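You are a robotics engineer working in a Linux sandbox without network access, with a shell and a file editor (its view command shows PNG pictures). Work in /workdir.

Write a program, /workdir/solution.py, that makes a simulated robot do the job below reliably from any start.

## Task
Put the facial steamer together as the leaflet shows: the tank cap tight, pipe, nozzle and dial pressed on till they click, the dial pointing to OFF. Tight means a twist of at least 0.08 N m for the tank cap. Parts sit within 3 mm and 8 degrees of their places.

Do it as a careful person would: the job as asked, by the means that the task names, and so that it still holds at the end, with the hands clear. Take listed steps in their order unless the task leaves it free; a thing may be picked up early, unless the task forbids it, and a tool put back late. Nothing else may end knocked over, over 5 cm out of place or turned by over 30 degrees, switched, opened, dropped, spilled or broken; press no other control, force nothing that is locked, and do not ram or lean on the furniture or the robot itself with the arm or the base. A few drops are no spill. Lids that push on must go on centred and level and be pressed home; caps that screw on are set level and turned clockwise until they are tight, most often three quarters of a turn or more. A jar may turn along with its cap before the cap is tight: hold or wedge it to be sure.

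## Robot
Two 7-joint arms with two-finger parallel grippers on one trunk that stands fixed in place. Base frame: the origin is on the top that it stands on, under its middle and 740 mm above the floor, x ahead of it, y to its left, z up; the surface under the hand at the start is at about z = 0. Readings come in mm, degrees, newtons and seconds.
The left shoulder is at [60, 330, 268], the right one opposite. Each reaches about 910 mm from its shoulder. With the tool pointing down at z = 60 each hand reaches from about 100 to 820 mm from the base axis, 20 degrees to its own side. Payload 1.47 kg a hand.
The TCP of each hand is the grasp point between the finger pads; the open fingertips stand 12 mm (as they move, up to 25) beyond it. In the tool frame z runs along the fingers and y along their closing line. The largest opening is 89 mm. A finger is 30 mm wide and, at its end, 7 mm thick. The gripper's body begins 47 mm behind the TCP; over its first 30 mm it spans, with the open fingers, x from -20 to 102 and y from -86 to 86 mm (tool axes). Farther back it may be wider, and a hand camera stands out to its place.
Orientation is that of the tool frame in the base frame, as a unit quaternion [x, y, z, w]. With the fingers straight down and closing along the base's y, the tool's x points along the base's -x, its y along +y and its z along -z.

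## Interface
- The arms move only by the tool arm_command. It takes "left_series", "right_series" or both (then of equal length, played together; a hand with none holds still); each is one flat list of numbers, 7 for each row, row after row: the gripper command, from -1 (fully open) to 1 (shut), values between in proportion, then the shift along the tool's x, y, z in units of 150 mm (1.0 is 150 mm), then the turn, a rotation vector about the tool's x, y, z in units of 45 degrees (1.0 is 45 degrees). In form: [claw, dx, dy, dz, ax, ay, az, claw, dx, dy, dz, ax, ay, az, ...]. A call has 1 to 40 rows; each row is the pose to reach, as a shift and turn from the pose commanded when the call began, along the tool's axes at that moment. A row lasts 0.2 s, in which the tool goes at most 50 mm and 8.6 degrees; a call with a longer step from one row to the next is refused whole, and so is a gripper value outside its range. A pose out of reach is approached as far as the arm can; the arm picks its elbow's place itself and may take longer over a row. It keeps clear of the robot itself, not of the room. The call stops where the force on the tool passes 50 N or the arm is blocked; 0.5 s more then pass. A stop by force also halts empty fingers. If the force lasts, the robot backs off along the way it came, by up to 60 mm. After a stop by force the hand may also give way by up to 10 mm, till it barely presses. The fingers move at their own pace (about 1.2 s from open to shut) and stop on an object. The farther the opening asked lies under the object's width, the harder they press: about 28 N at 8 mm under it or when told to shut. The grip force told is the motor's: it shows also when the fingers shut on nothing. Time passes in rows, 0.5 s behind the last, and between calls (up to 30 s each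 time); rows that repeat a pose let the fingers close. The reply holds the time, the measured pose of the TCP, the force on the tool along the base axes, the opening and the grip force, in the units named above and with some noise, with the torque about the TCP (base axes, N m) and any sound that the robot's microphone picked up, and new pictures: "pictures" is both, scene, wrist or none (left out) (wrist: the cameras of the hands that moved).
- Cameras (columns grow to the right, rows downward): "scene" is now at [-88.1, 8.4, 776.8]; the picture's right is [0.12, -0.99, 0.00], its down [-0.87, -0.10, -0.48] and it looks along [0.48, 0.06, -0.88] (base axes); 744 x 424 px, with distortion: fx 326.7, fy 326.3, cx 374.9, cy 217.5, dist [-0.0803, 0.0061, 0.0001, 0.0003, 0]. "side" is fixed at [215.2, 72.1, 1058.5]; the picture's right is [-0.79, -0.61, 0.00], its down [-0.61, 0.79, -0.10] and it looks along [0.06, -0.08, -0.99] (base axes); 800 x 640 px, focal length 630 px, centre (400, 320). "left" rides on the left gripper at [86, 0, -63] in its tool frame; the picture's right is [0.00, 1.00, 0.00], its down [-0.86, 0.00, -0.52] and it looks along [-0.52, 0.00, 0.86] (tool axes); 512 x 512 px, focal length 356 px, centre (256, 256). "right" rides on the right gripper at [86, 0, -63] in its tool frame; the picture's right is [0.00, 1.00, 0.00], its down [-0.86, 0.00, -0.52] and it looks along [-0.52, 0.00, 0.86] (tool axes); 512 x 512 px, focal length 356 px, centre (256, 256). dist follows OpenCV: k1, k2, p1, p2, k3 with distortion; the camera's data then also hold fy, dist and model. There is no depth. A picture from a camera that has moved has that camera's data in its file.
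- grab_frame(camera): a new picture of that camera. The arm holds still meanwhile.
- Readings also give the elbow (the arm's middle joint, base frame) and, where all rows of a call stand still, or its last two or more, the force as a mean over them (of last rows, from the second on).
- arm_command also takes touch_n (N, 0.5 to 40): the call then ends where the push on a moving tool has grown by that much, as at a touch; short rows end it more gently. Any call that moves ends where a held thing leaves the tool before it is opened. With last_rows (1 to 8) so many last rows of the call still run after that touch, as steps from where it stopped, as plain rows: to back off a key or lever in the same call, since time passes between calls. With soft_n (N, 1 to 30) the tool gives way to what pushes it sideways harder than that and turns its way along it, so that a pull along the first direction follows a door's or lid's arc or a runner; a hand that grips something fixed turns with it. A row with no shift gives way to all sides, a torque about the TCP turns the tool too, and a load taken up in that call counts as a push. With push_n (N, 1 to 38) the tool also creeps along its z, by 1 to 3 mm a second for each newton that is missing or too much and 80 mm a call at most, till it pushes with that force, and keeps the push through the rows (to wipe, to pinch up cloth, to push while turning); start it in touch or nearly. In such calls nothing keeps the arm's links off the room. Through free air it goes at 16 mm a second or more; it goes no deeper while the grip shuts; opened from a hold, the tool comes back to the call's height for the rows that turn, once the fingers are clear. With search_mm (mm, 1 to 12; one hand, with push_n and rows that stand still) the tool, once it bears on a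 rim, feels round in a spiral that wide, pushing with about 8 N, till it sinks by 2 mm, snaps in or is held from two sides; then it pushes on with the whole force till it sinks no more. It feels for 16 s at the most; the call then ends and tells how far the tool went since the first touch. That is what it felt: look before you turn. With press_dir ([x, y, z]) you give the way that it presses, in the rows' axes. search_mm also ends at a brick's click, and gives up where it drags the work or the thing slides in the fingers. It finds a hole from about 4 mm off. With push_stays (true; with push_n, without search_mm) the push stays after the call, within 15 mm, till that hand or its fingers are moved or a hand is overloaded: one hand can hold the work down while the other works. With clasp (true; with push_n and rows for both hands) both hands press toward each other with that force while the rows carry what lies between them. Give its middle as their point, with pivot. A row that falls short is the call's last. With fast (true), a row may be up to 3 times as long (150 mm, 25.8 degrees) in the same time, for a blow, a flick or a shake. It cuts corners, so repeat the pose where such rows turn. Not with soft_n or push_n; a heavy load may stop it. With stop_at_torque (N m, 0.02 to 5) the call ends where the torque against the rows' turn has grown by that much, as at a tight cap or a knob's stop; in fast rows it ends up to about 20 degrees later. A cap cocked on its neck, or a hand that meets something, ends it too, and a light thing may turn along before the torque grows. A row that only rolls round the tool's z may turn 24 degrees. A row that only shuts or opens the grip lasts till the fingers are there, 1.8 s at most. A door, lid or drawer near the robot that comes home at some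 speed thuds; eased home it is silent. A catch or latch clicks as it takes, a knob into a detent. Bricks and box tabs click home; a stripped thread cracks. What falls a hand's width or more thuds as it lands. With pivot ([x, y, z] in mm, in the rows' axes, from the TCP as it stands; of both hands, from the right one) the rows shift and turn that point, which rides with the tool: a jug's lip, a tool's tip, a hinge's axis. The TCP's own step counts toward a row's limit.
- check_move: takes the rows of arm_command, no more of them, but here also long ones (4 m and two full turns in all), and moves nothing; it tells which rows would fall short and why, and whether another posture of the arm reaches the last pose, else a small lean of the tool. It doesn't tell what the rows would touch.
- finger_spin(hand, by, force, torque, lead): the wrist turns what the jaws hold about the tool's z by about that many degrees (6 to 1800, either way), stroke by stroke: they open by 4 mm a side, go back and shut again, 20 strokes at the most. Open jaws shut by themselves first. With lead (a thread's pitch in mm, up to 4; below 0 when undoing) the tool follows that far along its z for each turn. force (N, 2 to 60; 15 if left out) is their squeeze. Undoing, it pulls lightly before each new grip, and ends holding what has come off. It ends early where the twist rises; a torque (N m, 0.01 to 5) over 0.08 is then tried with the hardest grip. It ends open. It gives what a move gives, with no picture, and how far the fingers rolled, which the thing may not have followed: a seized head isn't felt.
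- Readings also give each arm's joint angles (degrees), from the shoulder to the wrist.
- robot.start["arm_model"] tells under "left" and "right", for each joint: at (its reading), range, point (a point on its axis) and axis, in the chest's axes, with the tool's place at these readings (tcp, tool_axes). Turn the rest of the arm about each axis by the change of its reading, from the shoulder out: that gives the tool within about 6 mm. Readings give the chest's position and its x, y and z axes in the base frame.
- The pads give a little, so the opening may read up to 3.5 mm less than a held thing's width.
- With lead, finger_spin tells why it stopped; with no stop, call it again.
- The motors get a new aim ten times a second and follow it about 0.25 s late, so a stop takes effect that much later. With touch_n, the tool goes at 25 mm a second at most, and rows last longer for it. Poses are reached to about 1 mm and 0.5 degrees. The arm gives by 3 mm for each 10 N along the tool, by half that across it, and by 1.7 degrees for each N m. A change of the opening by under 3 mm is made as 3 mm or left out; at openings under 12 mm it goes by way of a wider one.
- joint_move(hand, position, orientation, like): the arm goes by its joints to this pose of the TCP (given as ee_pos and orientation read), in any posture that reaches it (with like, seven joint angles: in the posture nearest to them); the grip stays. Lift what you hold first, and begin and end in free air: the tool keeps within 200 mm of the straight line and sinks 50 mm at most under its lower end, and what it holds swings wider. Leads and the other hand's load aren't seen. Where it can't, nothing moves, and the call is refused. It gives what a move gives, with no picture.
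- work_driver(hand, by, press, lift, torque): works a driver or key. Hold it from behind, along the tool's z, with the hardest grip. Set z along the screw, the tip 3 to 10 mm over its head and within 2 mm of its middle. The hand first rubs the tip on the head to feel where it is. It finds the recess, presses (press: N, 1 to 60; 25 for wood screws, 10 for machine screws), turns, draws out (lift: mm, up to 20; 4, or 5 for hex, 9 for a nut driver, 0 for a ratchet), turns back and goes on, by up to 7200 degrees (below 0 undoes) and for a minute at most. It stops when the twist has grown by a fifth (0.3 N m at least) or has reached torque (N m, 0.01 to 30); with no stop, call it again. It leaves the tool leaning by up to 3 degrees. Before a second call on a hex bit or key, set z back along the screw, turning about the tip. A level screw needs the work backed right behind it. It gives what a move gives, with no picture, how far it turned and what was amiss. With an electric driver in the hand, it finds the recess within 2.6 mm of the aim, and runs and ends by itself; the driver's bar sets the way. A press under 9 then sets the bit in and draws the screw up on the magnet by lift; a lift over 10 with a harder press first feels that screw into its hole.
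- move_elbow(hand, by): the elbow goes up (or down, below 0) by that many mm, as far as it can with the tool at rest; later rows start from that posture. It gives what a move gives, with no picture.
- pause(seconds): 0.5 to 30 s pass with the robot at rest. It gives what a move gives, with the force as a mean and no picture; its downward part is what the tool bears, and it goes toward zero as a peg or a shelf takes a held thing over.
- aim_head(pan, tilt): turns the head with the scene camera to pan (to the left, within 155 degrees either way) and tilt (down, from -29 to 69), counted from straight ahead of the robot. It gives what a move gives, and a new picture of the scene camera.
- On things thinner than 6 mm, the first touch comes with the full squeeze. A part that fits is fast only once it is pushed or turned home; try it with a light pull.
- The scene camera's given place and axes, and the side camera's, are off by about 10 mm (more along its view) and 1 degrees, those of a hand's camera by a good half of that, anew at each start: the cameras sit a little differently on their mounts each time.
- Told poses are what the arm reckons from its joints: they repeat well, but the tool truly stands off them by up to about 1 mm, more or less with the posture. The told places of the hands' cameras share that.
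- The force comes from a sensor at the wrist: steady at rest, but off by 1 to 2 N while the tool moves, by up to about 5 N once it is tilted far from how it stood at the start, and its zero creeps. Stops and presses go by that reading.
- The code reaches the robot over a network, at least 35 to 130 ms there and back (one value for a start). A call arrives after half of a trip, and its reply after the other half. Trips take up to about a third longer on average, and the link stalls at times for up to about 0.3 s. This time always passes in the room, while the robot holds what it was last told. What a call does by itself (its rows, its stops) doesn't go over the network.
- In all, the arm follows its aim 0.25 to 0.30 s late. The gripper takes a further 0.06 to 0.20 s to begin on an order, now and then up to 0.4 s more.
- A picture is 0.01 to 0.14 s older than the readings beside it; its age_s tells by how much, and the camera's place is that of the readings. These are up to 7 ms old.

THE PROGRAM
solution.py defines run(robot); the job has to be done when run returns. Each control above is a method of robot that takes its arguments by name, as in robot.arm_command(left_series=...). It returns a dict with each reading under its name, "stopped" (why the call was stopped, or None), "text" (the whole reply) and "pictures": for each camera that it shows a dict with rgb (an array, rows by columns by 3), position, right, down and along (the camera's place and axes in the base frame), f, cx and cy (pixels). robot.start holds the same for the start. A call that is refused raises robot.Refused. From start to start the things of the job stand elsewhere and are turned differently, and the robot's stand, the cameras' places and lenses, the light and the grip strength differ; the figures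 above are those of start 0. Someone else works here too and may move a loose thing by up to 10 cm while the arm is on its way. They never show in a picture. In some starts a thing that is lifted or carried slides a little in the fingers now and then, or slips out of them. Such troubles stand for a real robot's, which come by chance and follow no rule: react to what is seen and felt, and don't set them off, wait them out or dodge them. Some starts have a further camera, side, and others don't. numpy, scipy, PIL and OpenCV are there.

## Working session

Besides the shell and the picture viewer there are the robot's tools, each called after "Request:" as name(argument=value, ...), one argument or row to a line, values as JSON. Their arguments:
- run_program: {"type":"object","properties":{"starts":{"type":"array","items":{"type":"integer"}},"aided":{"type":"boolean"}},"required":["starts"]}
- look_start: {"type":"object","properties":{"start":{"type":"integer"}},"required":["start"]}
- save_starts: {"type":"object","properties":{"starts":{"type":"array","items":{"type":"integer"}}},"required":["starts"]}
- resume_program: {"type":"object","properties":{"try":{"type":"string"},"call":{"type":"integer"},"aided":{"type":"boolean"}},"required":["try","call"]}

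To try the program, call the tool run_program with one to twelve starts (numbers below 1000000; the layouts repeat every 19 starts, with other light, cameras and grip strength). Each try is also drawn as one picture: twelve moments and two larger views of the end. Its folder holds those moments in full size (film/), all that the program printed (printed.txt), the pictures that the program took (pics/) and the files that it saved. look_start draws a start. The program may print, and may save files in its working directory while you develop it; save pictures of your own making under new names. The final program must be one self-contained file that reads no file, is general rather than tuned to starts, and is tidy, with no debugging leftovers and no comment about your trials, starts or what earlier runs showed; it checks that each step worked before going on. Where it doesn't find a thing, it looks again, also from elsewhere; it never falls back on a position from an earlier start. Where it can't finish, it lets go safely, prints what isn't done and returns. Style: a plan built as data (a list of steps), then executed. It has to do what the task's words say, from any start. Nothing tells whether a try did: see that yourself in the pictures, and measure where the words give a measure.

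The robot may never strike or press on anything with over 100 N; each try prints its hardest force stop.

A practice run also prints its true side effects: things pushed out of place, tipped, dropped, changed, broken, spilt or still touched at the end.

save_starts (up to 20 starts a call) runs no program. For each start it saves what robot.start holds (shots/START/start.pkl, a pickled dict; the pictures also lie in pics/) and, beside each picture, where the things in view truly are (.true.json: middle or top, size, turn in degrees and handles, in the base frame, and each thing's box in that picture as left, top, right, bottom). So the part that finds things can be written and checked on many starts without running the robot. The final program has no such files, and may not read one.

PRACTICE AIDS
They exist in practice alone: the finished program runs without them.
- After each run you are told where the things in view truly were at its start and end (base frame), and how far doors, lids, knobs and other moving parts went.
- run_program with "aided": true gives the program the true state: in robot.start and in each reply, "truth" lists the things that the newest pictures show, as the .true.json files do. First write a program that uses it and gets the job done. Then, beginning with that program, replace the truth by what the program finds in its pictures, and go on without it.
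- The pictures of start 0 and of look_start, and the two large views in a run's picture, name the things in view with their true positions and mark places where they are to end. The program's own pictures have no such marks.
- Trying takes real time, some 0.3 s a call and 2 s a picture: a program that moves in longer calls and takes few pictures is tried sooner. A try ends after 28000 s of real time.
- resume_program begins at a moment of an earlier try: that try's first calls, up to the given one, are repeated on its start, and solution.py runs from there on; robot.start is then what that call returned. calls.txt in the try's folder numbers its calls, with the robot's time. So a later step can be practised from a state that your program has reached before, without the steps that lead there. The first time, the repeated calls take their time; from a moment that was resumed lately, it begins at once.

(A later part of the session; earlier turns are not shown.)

View /workdir/dev/a.png

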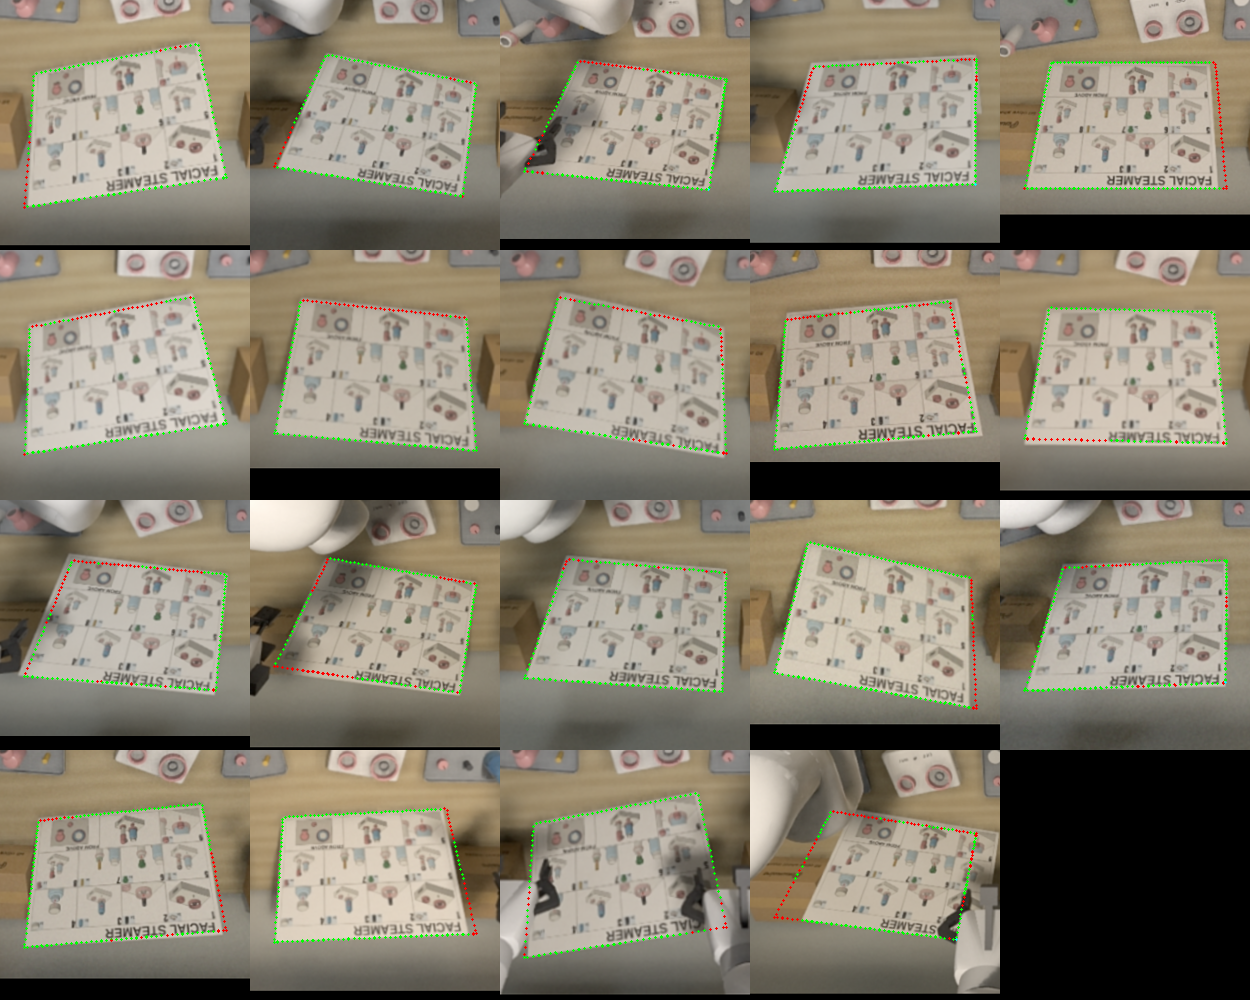

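```bash
cd /workdir && cat src/a_geom.py src/b_things.py src/c_vision.py
```

```text
"""Puts the facial steamer together as its leaflet shows.

The hand cameras find each thing by comparing its edges with a model of it, and touch tells when a part is home.
PLAN, at the end, lists the steps.
"""

import math
from dataclasses import dataclass
from functools import cache, cached_property
from itertools import compress, product

import cv2
import numpy as np
from scipy.ndimage import map_coordinates
from scipy.optimize import least_squares
from scipy.spatial.transform import Rotation


# ----------------------------------------------------------------------------
# Poses: 4 x 4 matrices, in mm and degrees
# ----------------------------------------------------------------------------

ORIGIN = np.eye(4)
UP = np.array([0.0, 0.0, 1.0])
LEVEL = np.array([1.0, 1.0, 0.0])


def pose(shift=(0, 0, 0), turn=(0, 0, 0)):
    """The pose with this shift and this rotation vector."""
    matrix = np.eye(4)
    matrix[:3, :3] = Rotation.from_rotvec(np.array(turn, float), degrees=True).as_matrix()
    matrix[:3, 3] = shift
    return matrix


def upright(x, y, z, yaw=0.0):
    return pose((x, y, z), (0, 0, yaw))


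def spun(yaw):
    return pose(turn=(0, 0, yaw))


def tipped(angle):
    return pose(turn=(0, angle, 0))


def inverse(matrix):
    return np.linalg.inv(matrix)


def apply(matrix, points):
    return np.asarray(points, float) @ matrix[:3, :3].T + matrix[:3, 3]


def shifted(matrix, shift):
    """The pose moved along the base axes."""
    return pose(shift) @ matrix


def raised(matrix, rise):
    return shifted(matrix, UP * rise)


def turn_of(matrix):
    return Rotation.from_matrix(matrix[:3, :3]).as_rotvec(degrees=True)


def bearing(vector):
    return math.degrees(math.atan2(vector[1], vector[0]))


def heading(angle):
    return np.array([math.cos(math.radians(angle)), math.sin(math.radians(angle)), 0.0])


def wrap(angle):
    return (angle + 180.0) % 360.0 - 180.0


def tilt_of(matrix):
    """How far the pose's z axis leans from straight up."""
    return math.degrees(math.acos(np.clip(matrix[2, 2], -1, 1)))


def stands(matrix):
    return tilt_of(matrix) < 20


def lies(matrix):
    return 20 <= tilt_of(matrix) < 160


def angle_between(a, b):
    return float(np.linalg.norm(turn_of(inverse(a) @ b)))


def span(a, b):
    """The level distance between two points."""
    return math.hypot(a[0] - b[0], a[1] - b[1])


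def gap(a, b):
    """The level distance between two poses."""
    return span(a[:, 3], b[:, 3])


def alike(a, b, shift, turn=360.0):
    return np.linalg.norm((a - b)[:3, 3]) < shift and angle_between(a, b) < turn


def distance(points, start, end):
    """How near the points come to a line between two ends."""
    line = np.subtract(end, start)
    share = np.clip((points - start) @ line / (line @ line), 0, 1)
    return float(np.linalg.norm(points - start - share[:, None] * line, axis=1).min())


def segment(start, end, spacing):
    """Evenly spread points between two points, with the direction at each."""
    length = np.linalg.norm(end - start)
    count = max(1, round(length / spacing))
    share = (np.arange(count)[:, None] + 0.5) / count
    return start + share * (end - start), np.tile((end - start) / length, (count, 1))


def circle(radius, height, spacing):
    """Evenly spread points round a level circle, with the direction at each."""
    angle = np.linspace(0, 2 * math.pi, max(12, round(2 * math.pi * radius / spacing)), endpoint=False)
    cos, sin = np.cos(angle), np.sin(angle)
    return np.c_[radius * cos, radius * sin, np.full(len(angle), height)], np.c_[-sin, cos, 0 * cos]


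def patch(centre, reach, step):
    """A grid of spots on the table round a point."""
    side = step * np.arange(-(reach // step), reach // step + 1)
    offsets = np.stack(np.meshgrid(side, side, 0.0), axis=-1).reshape(-1, 3)
    return offsets[np.linalg.norm(offsets, axis=1) <= reach] + (*centre[:2], 0)


# ----------------------------------------------------------------------------
# Solids. A model, or a scene, is a list of solids, each with its pose.
# ----------------------------------------------------------------------------

class Turned:
    """A solid of revolution about its z axis, from a list of (radius, height) corners.

    trust tells how well its edges in a picture agree with these measures; a smooth one shows only its silhouette.
    """

    def __init__(self, corners, tint, trust=1.0, smooth=False):
        self.corners, self.tint, self.trust, self.smooth = np.array(corners, float), tint, trust, smooth

    def hit(self, eye, rays):
        """For each ray, the depth of the first face that it meets."""
        (r0, z0), (r1, z1) = self.corners[:-1].T, self.corners[1:].T
        flat = z0 == z1
        rise = np.where(flat, 1.0, z1 - z0)
        slope = (r1 - r0) / rise
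        dx, dy, dz = (rays[:, [k]] for k in range(3))
        start, growth = r0 + slope * (eye[2] - z0), slope * dz
        a = dx * dx + dy * dy - growth * growth
        b = eye[0] * dx + eye[1] * dy - start * growth
        c = eye[0] ** 2 + eye[1] ** 2 - start * start
        with np.errstate(invalid="ignore", divide="ignore"):
            root = np.sqrt(b * b - a * c)
            depth = np.full(a.shape, np.inf)
            for t in ((-b - root) / a, (-b + root) / a):
                share = (eye[2] + t * dz - z0) / rise
                depth = np.where((share >= 0) & (share <= 1) & (t > 0) & (t < depth), t, depth)
            t = (z0 - eye[2]) / dz
            radius = np.hypot(eye[0] + t * dx, eye[1] + t * dy)
            on_ring = (radius >= np.minimum(r0, r1)) & (radius <= np.maximum(r0, r1)) & (t > 0)
        return np.where(flat, np.where(on_ring, t, np.inf), depth).min(axis=1)

    def lines(self, eye, spacing):
        """Points and directions along the rims and along the flanks as seen from the eye."""
        pieces = [circle(radius, height, spacing) for radius, height in self.corners if radius > 0]
        for (r0, z0), (r1, z1) in zip(self.corners, self.corners[1:]):
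            if z0 == z1:
                continue
            cosine = (r0 + (r1 - r0) / (z1 - z0) * (eye[2] - z0)) / max(math.hypot(*eye[:2]), 1e-6)
            if abs(cosine) < 1:
                for sign in (-1, 1):
                    out = heading(bearing(eye) + sign * math.degrees(math.acos(cosine)))
                    pieces.append(segment(out * r0 + UP * z0, out * r1 + UP * z1, spacing))
        return map(np.vstack, zip(*pieces))

    def skin(self, spacing):
        """Points spread over the faces."""
        profile = [segment(a, b, spacing)[0] for a, b in zip(self.corners, self.corners[1:])]
        return np.vstack([circle(*corner, spacing)[0] for corner in np.vstack([self.corners, *profile])])


class Box:
    """A block between two opposite corners."""
    smooth = False

    def __init__(self, low, high, tint="", trust=0.0):
        self.low, self.high = np.minimum(low, high).astype(float), np.maximum(low, high).astype(float)
        self.tint, self.trust = tint, trust

    def hit(self, eye, rays):
        with np.errstate(invalid="ignore", divide="ignore"):
            t0, t1 = (self.low - eye) / rays, (self.high - eye) / rays
        near, far = np.minimum(t0, t1).max(axis=1), np.maximum(t0, t1).min(axis=1)
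        return np.where((near <= far) & (near > 0), near, np.inf)

    def lines(self, eye, spacing):
        corners = [np.where(np.array([k & 1, k & 2, k & 4]) > 0, self.high, self.low) for k in range(8)]
        pieces = [segment(corners[k], corners[k | bit], spacing)
                  for k in range(8) for bit in (1, 2, 4) if not k & bit]
        return map(np.vstack, zip(*pieces))

    def skin(self, spacing):
        axes = [np.linspace(a, b, math.ceil((b - a) / spacing) + 1) for a, b in zip(self.low, self.high)]
        points = np.stack(np.meshgrid(*axes), axis=-1).reshape(-1, 3)
        return points[((points == self.low) | (points == self.high)).any(axis=1)]

    def contains(self, points):
        return self.outside(points) < 0

    def outside(self, points):
        """How far each point is beyond the face that it is farthest beyond; below zero inside."""
        return np.maximum(self.low - points, points - self.high).max(axis=1)


def turned(corners, tint, place=ORIGIN, **looks):
    return [(Turned(corners, tint, **looks), place)]


def block(low, high, **looks):
    return [(Box(low, high, **looks), ORIGIN)]


def placed(model, where):
    return [(solid, where @ place) for solid, place in model]


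def skin_of(model, spacing):
    return np.vstack([apply(place, solid.skin(spacing)) for solid, place in model])


def cast(scene, eye, rays):
    """For each ray, the depth and the tint of what it meets first in the scene."""
    depth, tint = np.full(len(rays), np.inf), np.full(len(rays), "", dtype="U8")
    for solid, where in scene:
        back = inverse(where)
        found = solid.hit(apply(back, eye), rays @ back[:3, :3].T)
        nearer = found < depth
        depth[nearer], tint[nearer] = found[nearer], solid.tint
    return depth, tint


class Relief:
    """The heights of a scene, to tell how much room a hand has on its way down."""
    CELL, MARGINS, SKY = 2.0, 6, 1e5
    CORNER, CELLS = np.array([-200.0, -900.0]), np.array([500, 900])

    def __init__(self, scene):
        heights = np.zeros(self.CELLS, np.float32)
        for solid, where in scene:
            covered = self.cells(apply(where, solid.skin(10)))
            window = np.mgrid[tuple(map(slice, covered.min(axis=0) - 1, covered.max(axis=0) + 2))].reshape(2, -1)
            eye = np.r_[where[:2, 3], self.SKY]
            rays = np.c_[(self.CORNER + self.CELL * window.T - eye[:2]) / self.SKY, -np.ones(window.shape[1])]
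            np.maximum.at(heights, tuple(window), self.SKY - cast([(solid, where)], eye, rays)[0])
        self.widened = [cv2.dilate(heights, cv2.getStructuringElement(cv2.MORPH_ELLIPSE, (2 * k + 3,) * 2))
                        for k in range(self.MARGINS)]

    def cells(self, points):
        return np.clip(np.round((points[:, :2] - self.CORNER) / self.CELL), 1, self.CELLS - 2).astype(int)

    def room(self, points):
        """How far the points could stray sideways and still be above everything."""
        cells = tuple(self.cells(points).T)
        return self.CELL * sum((points[:, 2] > heights[cells] + 1).all() for heights in self.widened)


# ----------------------------------------------------------------------------
# The things of the job. Each has its origin under its middle, on its own axis.
# ----------------------------------------------------------------------------

@dataclass(frozen=True, eq=False)
class Thing:
    name: str
    model: list
    radius: float           # of the circle round its footprint
    height: float
    period: float = 0.0     # the turn after which it looks the same; 0 for a round thing
    grain: float = 1.5      # how finely a picture has to be scanned for it
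    width: float = 0.0      # between the fingers
    flank: tuple = ()       # the heights between which it is that wide
    grip: float = 0.0       # the height of the fingertips on it when it is set on
    yaws: tuple = tuple(range(0, 360, 15))  # of the hand on it
    hollow: float = 0.0     # the opening with which the fingertips press on its top
    falls: tuple = ((90, 0), (180, 0))      # tilt and roll of the ways it can rest after a fall, on its side first

    @cached_property
    def skin(self):
        return skin_of(self.model, 3.0)

    @property
    def tints(self):
        return {solid.tint for solid, _ in self.model}

    @property
    def middle(self):
        return UP * self.height / 2

    def top(self, where):
        return apply(where, self.skin)[:, 2].max()

    def resting(self, tilt=0.0, roll=0.0):
        """Its pose on a floor at height zero, with its middle over the origin."""
        rest = tipped(tilt) @ pose(-self.middle, (0, 0, roll))
        return raised(rest, -apply(rest, self.skin)[:, 2].min())


def ring(outer, inner, low, high, tint, at, bevel=2.0):
    return turned([(outer, low), (outer, high), (inner + bevel, high), (inner, high - bevel), (inner, low)],
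                  tint, pose(at))


def peg(radius, height, tint):
    return turned([(0, 0), (radius - 1, 0), (radius, 1), (radius, height - 1), (radius - 1, height), (0, height)], tint)


TRAY_FLOOR = 4.0
DECK = 45.0
WELL, SOCKET, SHAFT = (-42, 22, 0), (44, 22, 0), (0, -37, 0)

TRAY = Thing("tray", block((-119, -89, 2), (119, 89, 13), tint="grey", trust=0.2), 150, 14, period=180, grain=8)
TRAY_SOLIDS = block((-120, -90, 0), (120, 90, TRAY_FLOOR)) + [wall for side in (-1, 1) for wall in (
    block((-120, side * 85, 0), (120, side * 90, 14)) + block((side * 115, -90, 0), (side * 120, 90, 14)))]
BODY = Thing("body",
             block((-85, -62.5, 0), (85, 62.5, DECK), tint="white", trust=0.1)
             + ring(31.5, 26.4, DECK, 63, "pink", WELL)
             + ring(11.5, 8.3, DECK, 53, "dark", WELL, bevel=1.5)
             + ring(21, 15.3, DECK, 62, "pink", SOCKET)
             + turned([(3, DECK), (3, 56), (0, 56)], "white", pose(SHAFT), trust=0.3),
             106, 63, period=360, grain=3)
LEAFLET = Thing("leaflet", placed(block((-210, 0, 0), (210, 2, 297), tint="white", trust=0.1),
                                  pose((0, -92, 0), (-27, 0, 0))), 230, 265, period=360, grain=10)
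FILTER = Thing("filter", peg(8, 30, "dark"), 8, 30, width=16, flank=(2, 28), grip=19.5, falls=((90, 0),))
TANK = Thing("tank",
             turned([(12, 0), (26, 0), (26, 76), (14, 85), (14, 96.8), (13, 98), (0, 98)], "blue"),
             26, 98, grain=2, width=52, flank=(5, 72), grip=50, falls=((90, 0),))
CAP = Thing("cap",
            turned([(0, 14), (14.5, 14), (14.5, 0), (18, 0), (18, 16), (17, 17), (0, 17)], "white"),
            18, 17, width=36, flank=(1, 16), grip=5.5)
PIPE = Thing("pipe",
             turned([(10, 0), (15, 0), (15, 99), (14, 100), (11.5, 100), (10, 98.5), (10, 0)], "white")
             + turned([(15, 82), (20, 82), (20, 86), (15, 86)], "pink"),
             20, 100, grain=2, width=30, flank=(5, 78), grip=87, hollow=14, falls=((86.5, 0), (180, 0)))
BASKET = Thing("basket",
               turned([(0, 0), (8.8, 0), (9.8, 1), (9.8, 18.2), (14.5, 18.2), (14.5, 28), (7.6, 28), (6, 26.4), (6, 3),
                       (0, 3)], "green"),
               14.5, 28, width=29, flank=(18, 28), grip=19.5, falls=((75, 0), (180, 0)))
WICK = Thing("wick", peg(5.8, 37, "yellow"), 6, 37, width=12, flank=(2, 35), grip=26.5, falls=((90, 0),))
NOZZLE = Thing("nozzle",
               turned([(15.3, 0), (20, 0), (20, 50.3), (18.5, 56.5), (14.1, 62), (7.5, 65.5), (0, 66.5)], "pink",
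                      smooth=True)
               + turned([(10.9, 0), (14.6, 34.8), (0, 34.8)], "pink", pose((0, 0, 47.5), (68, 0, 0))),
               20, 66, period=360, grain=2, width=40, flank=(2, 50), grip=25, yaws=(90, 270),
               falls=((90, 10), (90, 170)))
DIAL = Thing("dial",
             turned([(0, 11), (3.3, 11), (3.3, 0), (12, 0), (12, 16), (11, 17), (0, 17)], "pink"),
< truncated lines 370-511 >
...cture["cy"]]) - 0.5
        rgb = (np.asarray(picture["rgb"]) / white).astype(np.float32)
        if "dist" in picture:
            lens = np.eye(3)
            lens[:2] = np.c_[np.diag(self.focal), self.centre]
            rgb = cv2.undistort(rgb, lens, np.asarray(picture["dist"], float))
        self.colours = cv2.GaussianBlur(rgb @ CHANNELS.T, (0, 0), 0.6)
        self.size = np.array(rgb.shape[1::-1])
        red = self.colours[..., 1]
        self.noise = float(np.median(np.abs(red - cv2.GaussianBlur(red, (0, 0), 1.5))))

    def depth(self, points):
        return (points - self.eye) @ self.camera[:3, 2]

    def scale(self, point):
        """The size of a pixel at this point."""
        return max(float(self.depth(point)), 60.0) / self.focal[0]

    def project(self, points):
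        local = (points - self.eye) @ self.camera[:3, :3]
        return local[..., :2] / np.maximum(local[..., 2:], 1.0) * self.focal + self.centre

    def rays(self, pixels):
        return np.c_[(pixels - self.centre) / self.focal, np.ones(len(pixels))] @ self.camera[:3, :3].T

    def shows(self, pixels, margin=4):
        return ((pixels >= margin) & (pixels < self.size - margin)).all(axis=-1)

    def sample(self, pixels):
        at = [pixels[..., 1], pixels[..., 0]]
        return np.stack([map_coordinates(self.colours[..., k], at, order=1, mode="nearest") for k in range(3)], -1)

    def colour(self, points):
        """The usual colour in each group of points."""
        return np.median(self.sample(self.project(points)), axis=-2)

    def tinted(self, points, tints):
        """Whether each group of points has one of these tints."""
        colour = self.colour(points)
        shade = colour[..., 1:] / (colour[..., :1] + 5)
        return np.any([np.linalg.norm(shade - SHADES[tint], axis=-1) < 0.25 + 0.35 * math.hypot(*SHADES[tint])
                       for tint in tints], axis=0)


@dataclass
class Outline:
    """The edges of a thing that a view should show."""
    points: np.ndarray      # in the thing's frame
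    normals: np.ndarray     # in the picture, away from the side that has the hue
    hues: np.ndarray        # the colour that falls off along the normal; zero where it is not known
    rim: np.ndarray         # whether the edge parts two solids, or one from the background
    trust: np.ndarray
    shown: float            # the share of its edges that are neither hidden nor outside the picture


def outline(view, model, where, others=(), spacing=4.0):
    """The outline of a model at a pose, behind the other things of a scene, with a point every few pixels."""
    scene, step = placed(model, where), spacing * view.scale(where[:3, 3])
    others = [item for item in others if all(item[0] is not solid for solid, _ in model)]
    pieces = []
    for solid, frame in scene:
        along, direction = solid.lines(apply(inverse(frame), view.eye), step)
        pieces.append((apply(frame, along), apply(frame, along + 0.1 * direction),
                       np.full(len(along), solid.trust), np.full(len(along), solid.smooth)))
    points, ahead, trust, smooth = map(np.concatenate, zip(*pieces))
    pixels, depth = view.project(points), view.depth(points)
    normals = (view.project(ahead) - pixels)[:, ::-1] * (1, -1)
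    normals /= np.linalg.norm(normals, axis=1, keepdims=True) + 1e-9
    depths, tints = (found.reshape(3, -1) for found in
                     cast(scene, view.eye, view.rays(np.vstack([pixels, pixels - normals, pixels + normals]))))
    rim, hues, flip = tints[1] != tints[2], np.zeros((len(points), 3)), np.zeros(len(points), bool)
    facing = (depths[0] > depth - 1.0) & (rim | ~smooth)
    keep = facing & view.shows(pixels) & (cast(others, view.eye, view.rays(pixels))[0] > depth - 1.0)
    for tint, hue in reversed(HUES.items()):
        tinted = rim & (tints[1:] == tint).any(axis=0)
        hues[tinted], flip[tinted] = hue, tints[2, tinted] == tint
    normals[flip] *= -1
    return Outline(apply(inverse(where), points[keep]), normals[keep], hues[keep], rim[keep], trust[keep],
                   keep.sum() / max(facing.sum(), 1))


def edge_strength(fall, hues):
    """How strongly a fall of colour across an edge speaks for it."""
    plain = np.linalg.norm(fall, axis=-1)
    return np.where(hues.any(axis=-1), np.maximum(0.15 * plain + (fall * hues).sum(axis=-1), 0), plain)


def find_edges(view, shape, where, reach):
    """For each point of an outline, how far along its normal the picture has an edge, and how clear it is."""
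    pixels = view.project(apply(where, shape.points))
    steps = np.arange(-reach - 1.5, reach + 1.6, 0.5)
    across = pixels[:, None] + steps[:, None] * shape.normals[:, None]
    along = shape.normals[:, None, ::-1] * (1, -1)
    profile = sum(view.sample(across + shift * along) for shift in (-1.2, 0, 1.2)) / 3
    light = np.maximum(profile[..., :1].mean(axis=1, keepdims=True) + 20, NOISE_FLOOR * view.noise)
    fall = (profile[:, :-4] - profile[:, 4:]) / (2 * light)
    beyond = profile[:, -3:].mean(axis=1, keepdims=True)
    fall[..., 1:] -= fall[..., :1] * beyond[..., 1:] / (beyond[..., :1] + 5)  # a shadow changes no hue
    strength = edge_strength(fall, shape.hues[:, None])
    before, middle, after = strength[:, :-2], strength[:, 1:-1], strength[:, 2:]
    peaks = np.where((middle >= before) & (middle > after), middle, 0)
    pick = np.arange(len(pixels)), (peaks * np.exp(-(steps[3:-3] / reach) ** 2)).argmax(axis=1)
    bend = np.minimum(before[pick] - 2 * middle[pick] + after[pick], -1e-9)
    offsets = steps[3:-3][pick[1]] + np.clip(0.25 * (before[pick] - after[pick]) / bend, -0.25, 0.25)
    return offsets, np.tanh(peaks[pick] / CLEAR_EDGE) ** 2


class Match:
    """The edges that one view shows of a thing, as lines on which the points of its outline should lie."""

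    def __init__(self, view, model, where, others=(), reach=3.0):
        self.view, self.shape = view, outline(view, model, where, [*others, *view.own])
        offsets, clearness = find_edges(view, self.shape, where, reach)
        self.lines = self.across(where) + offsets
        self.weights = clearness * self.shape.trust * np.where(self.shape.rim, 1.0, 0.5)
        self.hits = clearness * (np.abs(offsets) < 0.7 + 0.3 / self.shape.trust / view.scale(where[:3, 3]))

    def across(self, where):
        return (self.view.project(apply(where, self.shape.points)) * self.shape.normals).sum(axis=1)

    def misfit(self, where, scatter):
        """Residuals in units of their scatter, with the far ones played down."""
        error = (self.across(where) - self.lines) / scatter
        return np.sqrt(self.weights * np.log1p(error ** 2)) * np.sign(error)

    def support(self):
        """The share of the outline, and of its rim above all, that has a clear edge close by."""
        counts = self.shape.trust * np.where(self.shape.rim, 1.0, 0.15)
        return float(counts @ self.hits / (counts.sum() + 1e-6))

    def evidence(self):
        """Grows with each edge that is found and falls with each that is not; tells look-alikes apart."""
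        return float(self.shape.trust @ (self.hits - 0.4))


@dataclass
class Sighting:
    pose: np.ndarray
    support: float
    shown: float
    evidence: float


def nudged(where, change):
    """The pose after a shift and a turn about its origin, both along the base axes."""
    return pose(where[:3, 3] + change[:3], change[3:]) @ pose(-where[:3, 3]) @ where


def refine(views, model, guess, others, slack, reach=4.0):
    """The pose near guess that fits the views best; slack tells how unsure each of its six measures is."""
    slack = np.array(slack, float)
    spread = np.diag(slack)[:, slack > 0]
    change, where = np.zeros(spread.shape[1]), guess

    def residuals(trial, matches, scatter):
        moved = nudged(guess, spread @ trial)
        return np.concatenate([match.misfit(moved, scatter) for match in matches] + [trial])

    for pixels in (reach, reach, (reach + 2) / 2, 2.0):
        matches = [Match(view, model, where, others, pixels) for view in views]
        change = least_squares(residuals, change, args=(matches, pixels / 4), max_nfev=8).x
        where = nudged(guess, spread @ change)
    matches = [Match(view, model, where, others) for view in views]
    shown = np.array([match.shape.shown for match in matches])
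    support = shown @ [match.support() for match in matches] / (shown.sum() + 1e-6)
    return Sighting(where, float(support), float(shown.max()), sum(match.evidence() for match in matches))


class EdgeMaps:
    """A shrunken picture's answer to edges of each direction and hue that lie within a pixel of each place."""

    def __init__(self, view, shrink):
        self.view, self.shrink = view, shrink
        small = cv2.resize(view.colours, None, fx=1 / shrink, fy=1 / shrink, interpolation=cv2.INTER_AREA)
        light = np.maximum(small[..., :1], 0) + 20
        relative = np.dstack([np.log(light), small[..., 1:] / light])
        self.slopes = [cv2.Sobel(relative, cv2.CV_32F, *order, scale=1 / 8) for order in ((1, 0), (0, 1))]
        self.maps = {}

    def answer(self, hue, direction):
        if (hue, direction) not in self.maps:
            cos, sin, _ = heading(direction * 360 / DIRECTIONS).astype(np.float32)
            (x, y), colour = self.slopes, np.array(hue, np.float32)
            along = sin * x - cos * y
            strength = (edge_strength(-cos * x - sin * y, colour)
                        - (edge_strength(along, colour) + edge_strength(-along, colour)) / 2)
            answer = cv2.dilate(np.tanh(np.maximum(strength, 0) / (2 * CLEAR_EDGE)), np.ones((3, 3)))
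            self.maps[hue, direction] = np.pad(answer, 1)
        return self.maps[hue, direction]

    def score(self, shape, rest, spots):
        """The mean answer to a sample of the outline's points, with the thing on each of the spots."""
        counts = np.cumsum(np.sqrt(shape.trust) * np.where(shape.rim, 1.0, 0.3))
        sample = np.searchsorted(counts, (np.arange(SCAN_POINTS) + 0.5) / SCAN_POINTS * counts[-1])
        limit = np.array(self.slopes[0].shape[1::-1]) + 1
        pixels = self.view.project(apply(rest, shape.points[sample])[:, None] + spots)
        cells = np.clip((pixels + 0.5) / self.shrink + 1, 0, limit).astype(int)
        total = sum(self.answer(tuple(hue), round(bearing(normal) * DIRECTIONS / 360) % DIRECTIONS)[at[:, 1], at[:, 0]]
                    for at, normal, hue in zip(cells, shape.normals[sample], shape.hues[sample]))
        return total / SCAN_POINTS * shape.shown


def turns(rest, sweep, step, arm):
    """A rest turned through a sweep of yaws, so finely that a point at arm's length moves by little over a step."""
    count = max(1, math.ceil(sweep / math.degrees(1.5 * step / arm)))
    return [spun(sweep * ((k + 0.5) / count - 0.5)) @ rest for k in range(count)]


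def scan(view, thing, rests, spots, step, count=3):
    """The few likeliest poses of a thing that has one of the rests on one of the spots."""
    spots = spots[view.shows(view.project(spots)) & (view.depth(spots) > 60)]
    if not len(spots):
        return []
    scale = view.scale(np.median(spots, axis=0))
    maps = EdgeMaps(view, max(1.0, step / scale / 2))
    spacing = max(3.0, (thing.radius + thing.height / 3) / scale / 6)
    tiles = np.unique(spots[:, :2] // (0.3 * scale * view.focal[0]), axis=0, return_inverse=True)[1].ravel()
    scores = np.zeros((len(rests), len(spots)))
    for tile, (row, rest) in product(range(tiles.max() + 1), enumerate(rests)):
        members = tiles == tile
        shape = outline(view, thing.model, shifted(rest, spots[members].mean(axis=0)), spacing=spacing)
        if shape.shown > 0.4:
            scores[row, members] = maps.score(shape, rest, spots[members])
    found = []
    while len(found) < count and scores.max() > 0.25:
        row, column = np.unravel_index(scores.argmax(), scores.shape)
        found.append(shifted(rests[row], spots[column]))
        similar = [alike(rests[row], rest, math.inf, 40) for rest in rests]
        scores[np.ix_(similar, np.linalg.norm(spots - spots[column], axis=1) < 4 * step)] = 0
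    return found


def solve_mount(shots, mount):
    """Where a camera sits on its wrist, from views of the body at rest.

    Each shot holds a view, the wrist's pose and the body's pose as that view alone gave it.
    Returns the mount, the body's pose and the least support that any view gives them.
    """
    spread = np.array([8, 8, 8, 0.8, 0.8, 0.8, 50, 50, 20])
    views, wrists, poses = zip(*shots)
    last = poses[-1]

    def unpack(change):
        x, y, yaw = (change * spread)[6:]
        return (mount @ pose(*(change * spread)[:6].reshape(2, 3)),
                upright(last[0, 3] + x, last[1, 3] + y, 0, bearing(last[:, 0]) + yaw))

    def seen_as(change):
        seat, body = unpack(change)
        return [view.camera @ inverse(wrist @ seat) @ body for view, wrist in zip(views, wrists)]

    def residuals(change, matches, scatter):
        return np.concatenate([m.misfit(where, scatter) for m, where in zip(matches, seen_as(change))] + [change])

    change = np.zeros(len(spread))
    for pixels, scatter in ((3, 8.0), (4, 1.0), (2, 0.5), (2, 0.4)):
        matches = [Match(view, BODY.model, where, reach=pixels) for view, where in zip(views, poses)]
        change = least_squares(residuals, change, args=(matches, scatter), max_nfev=15).x
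        poses = seen_as(change)
    return (*unpack(change), min(Match(view, BODY.model, where).support() for view, where in zip(views, poses)))


def read_mark(view, dial):
    """The dial's pose, turned so that the dark line on its top lies along its -x; None if the line is not plain."""
    top = dial @ pose(UP * DIAL.height)
    rim = apply(top, circle(DIAL.radius - 2, 0, 4)[0])
    rays = rim - view.eye
    steep = -rays[:, 2] > 0.5 * np.linalg.norm(rays, axis=1)
    if not (steep & view.shows(view.project(rim)) & (cast(view.own, view.eye, rays)[0] > 0.99)).all():
        return None

    def levels(frame, points):
        return np.log(np.maximum(view.sample(view.project(apply(frame, points))) @ (1.0, 0.4, 0.0), 0) + 10)

    angles, radii, offsets = np.arange(0, 360, 2.0), np.arange(2.5, 9.6, 0.5), np.arange(-3, 3.1, 0.25)
    round_top = levels(top, [[-heading(angle) * radius for radius in radii[3:]] for angle in angles]).mean(axis=1)
    dip = np.minimum(np.roll(round_top, 14), np.roll(round_top, -14)) - round_top
    if dip.max() < 0.12:
        return None
    yaw = angles[dip.argmax()]
    strip = levels(top @ spun(yaw), [[(-radius, -offset, 0) for offset in offsets] for radius in radii])
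    dark = np.linspace(strip[:, 0], strip[:, -1], len(offsets)).T - strip
    weights = np.maximum(dark - dark.max(axis=1, keepdims=True) / 3, 1e-6)
    slope = np.polyfit(radii, weights @ offsets / weights.sum(axis=1), 1)[0]
    return dial @ spun(yaw + math.degrees(math.atan(slope)))
```

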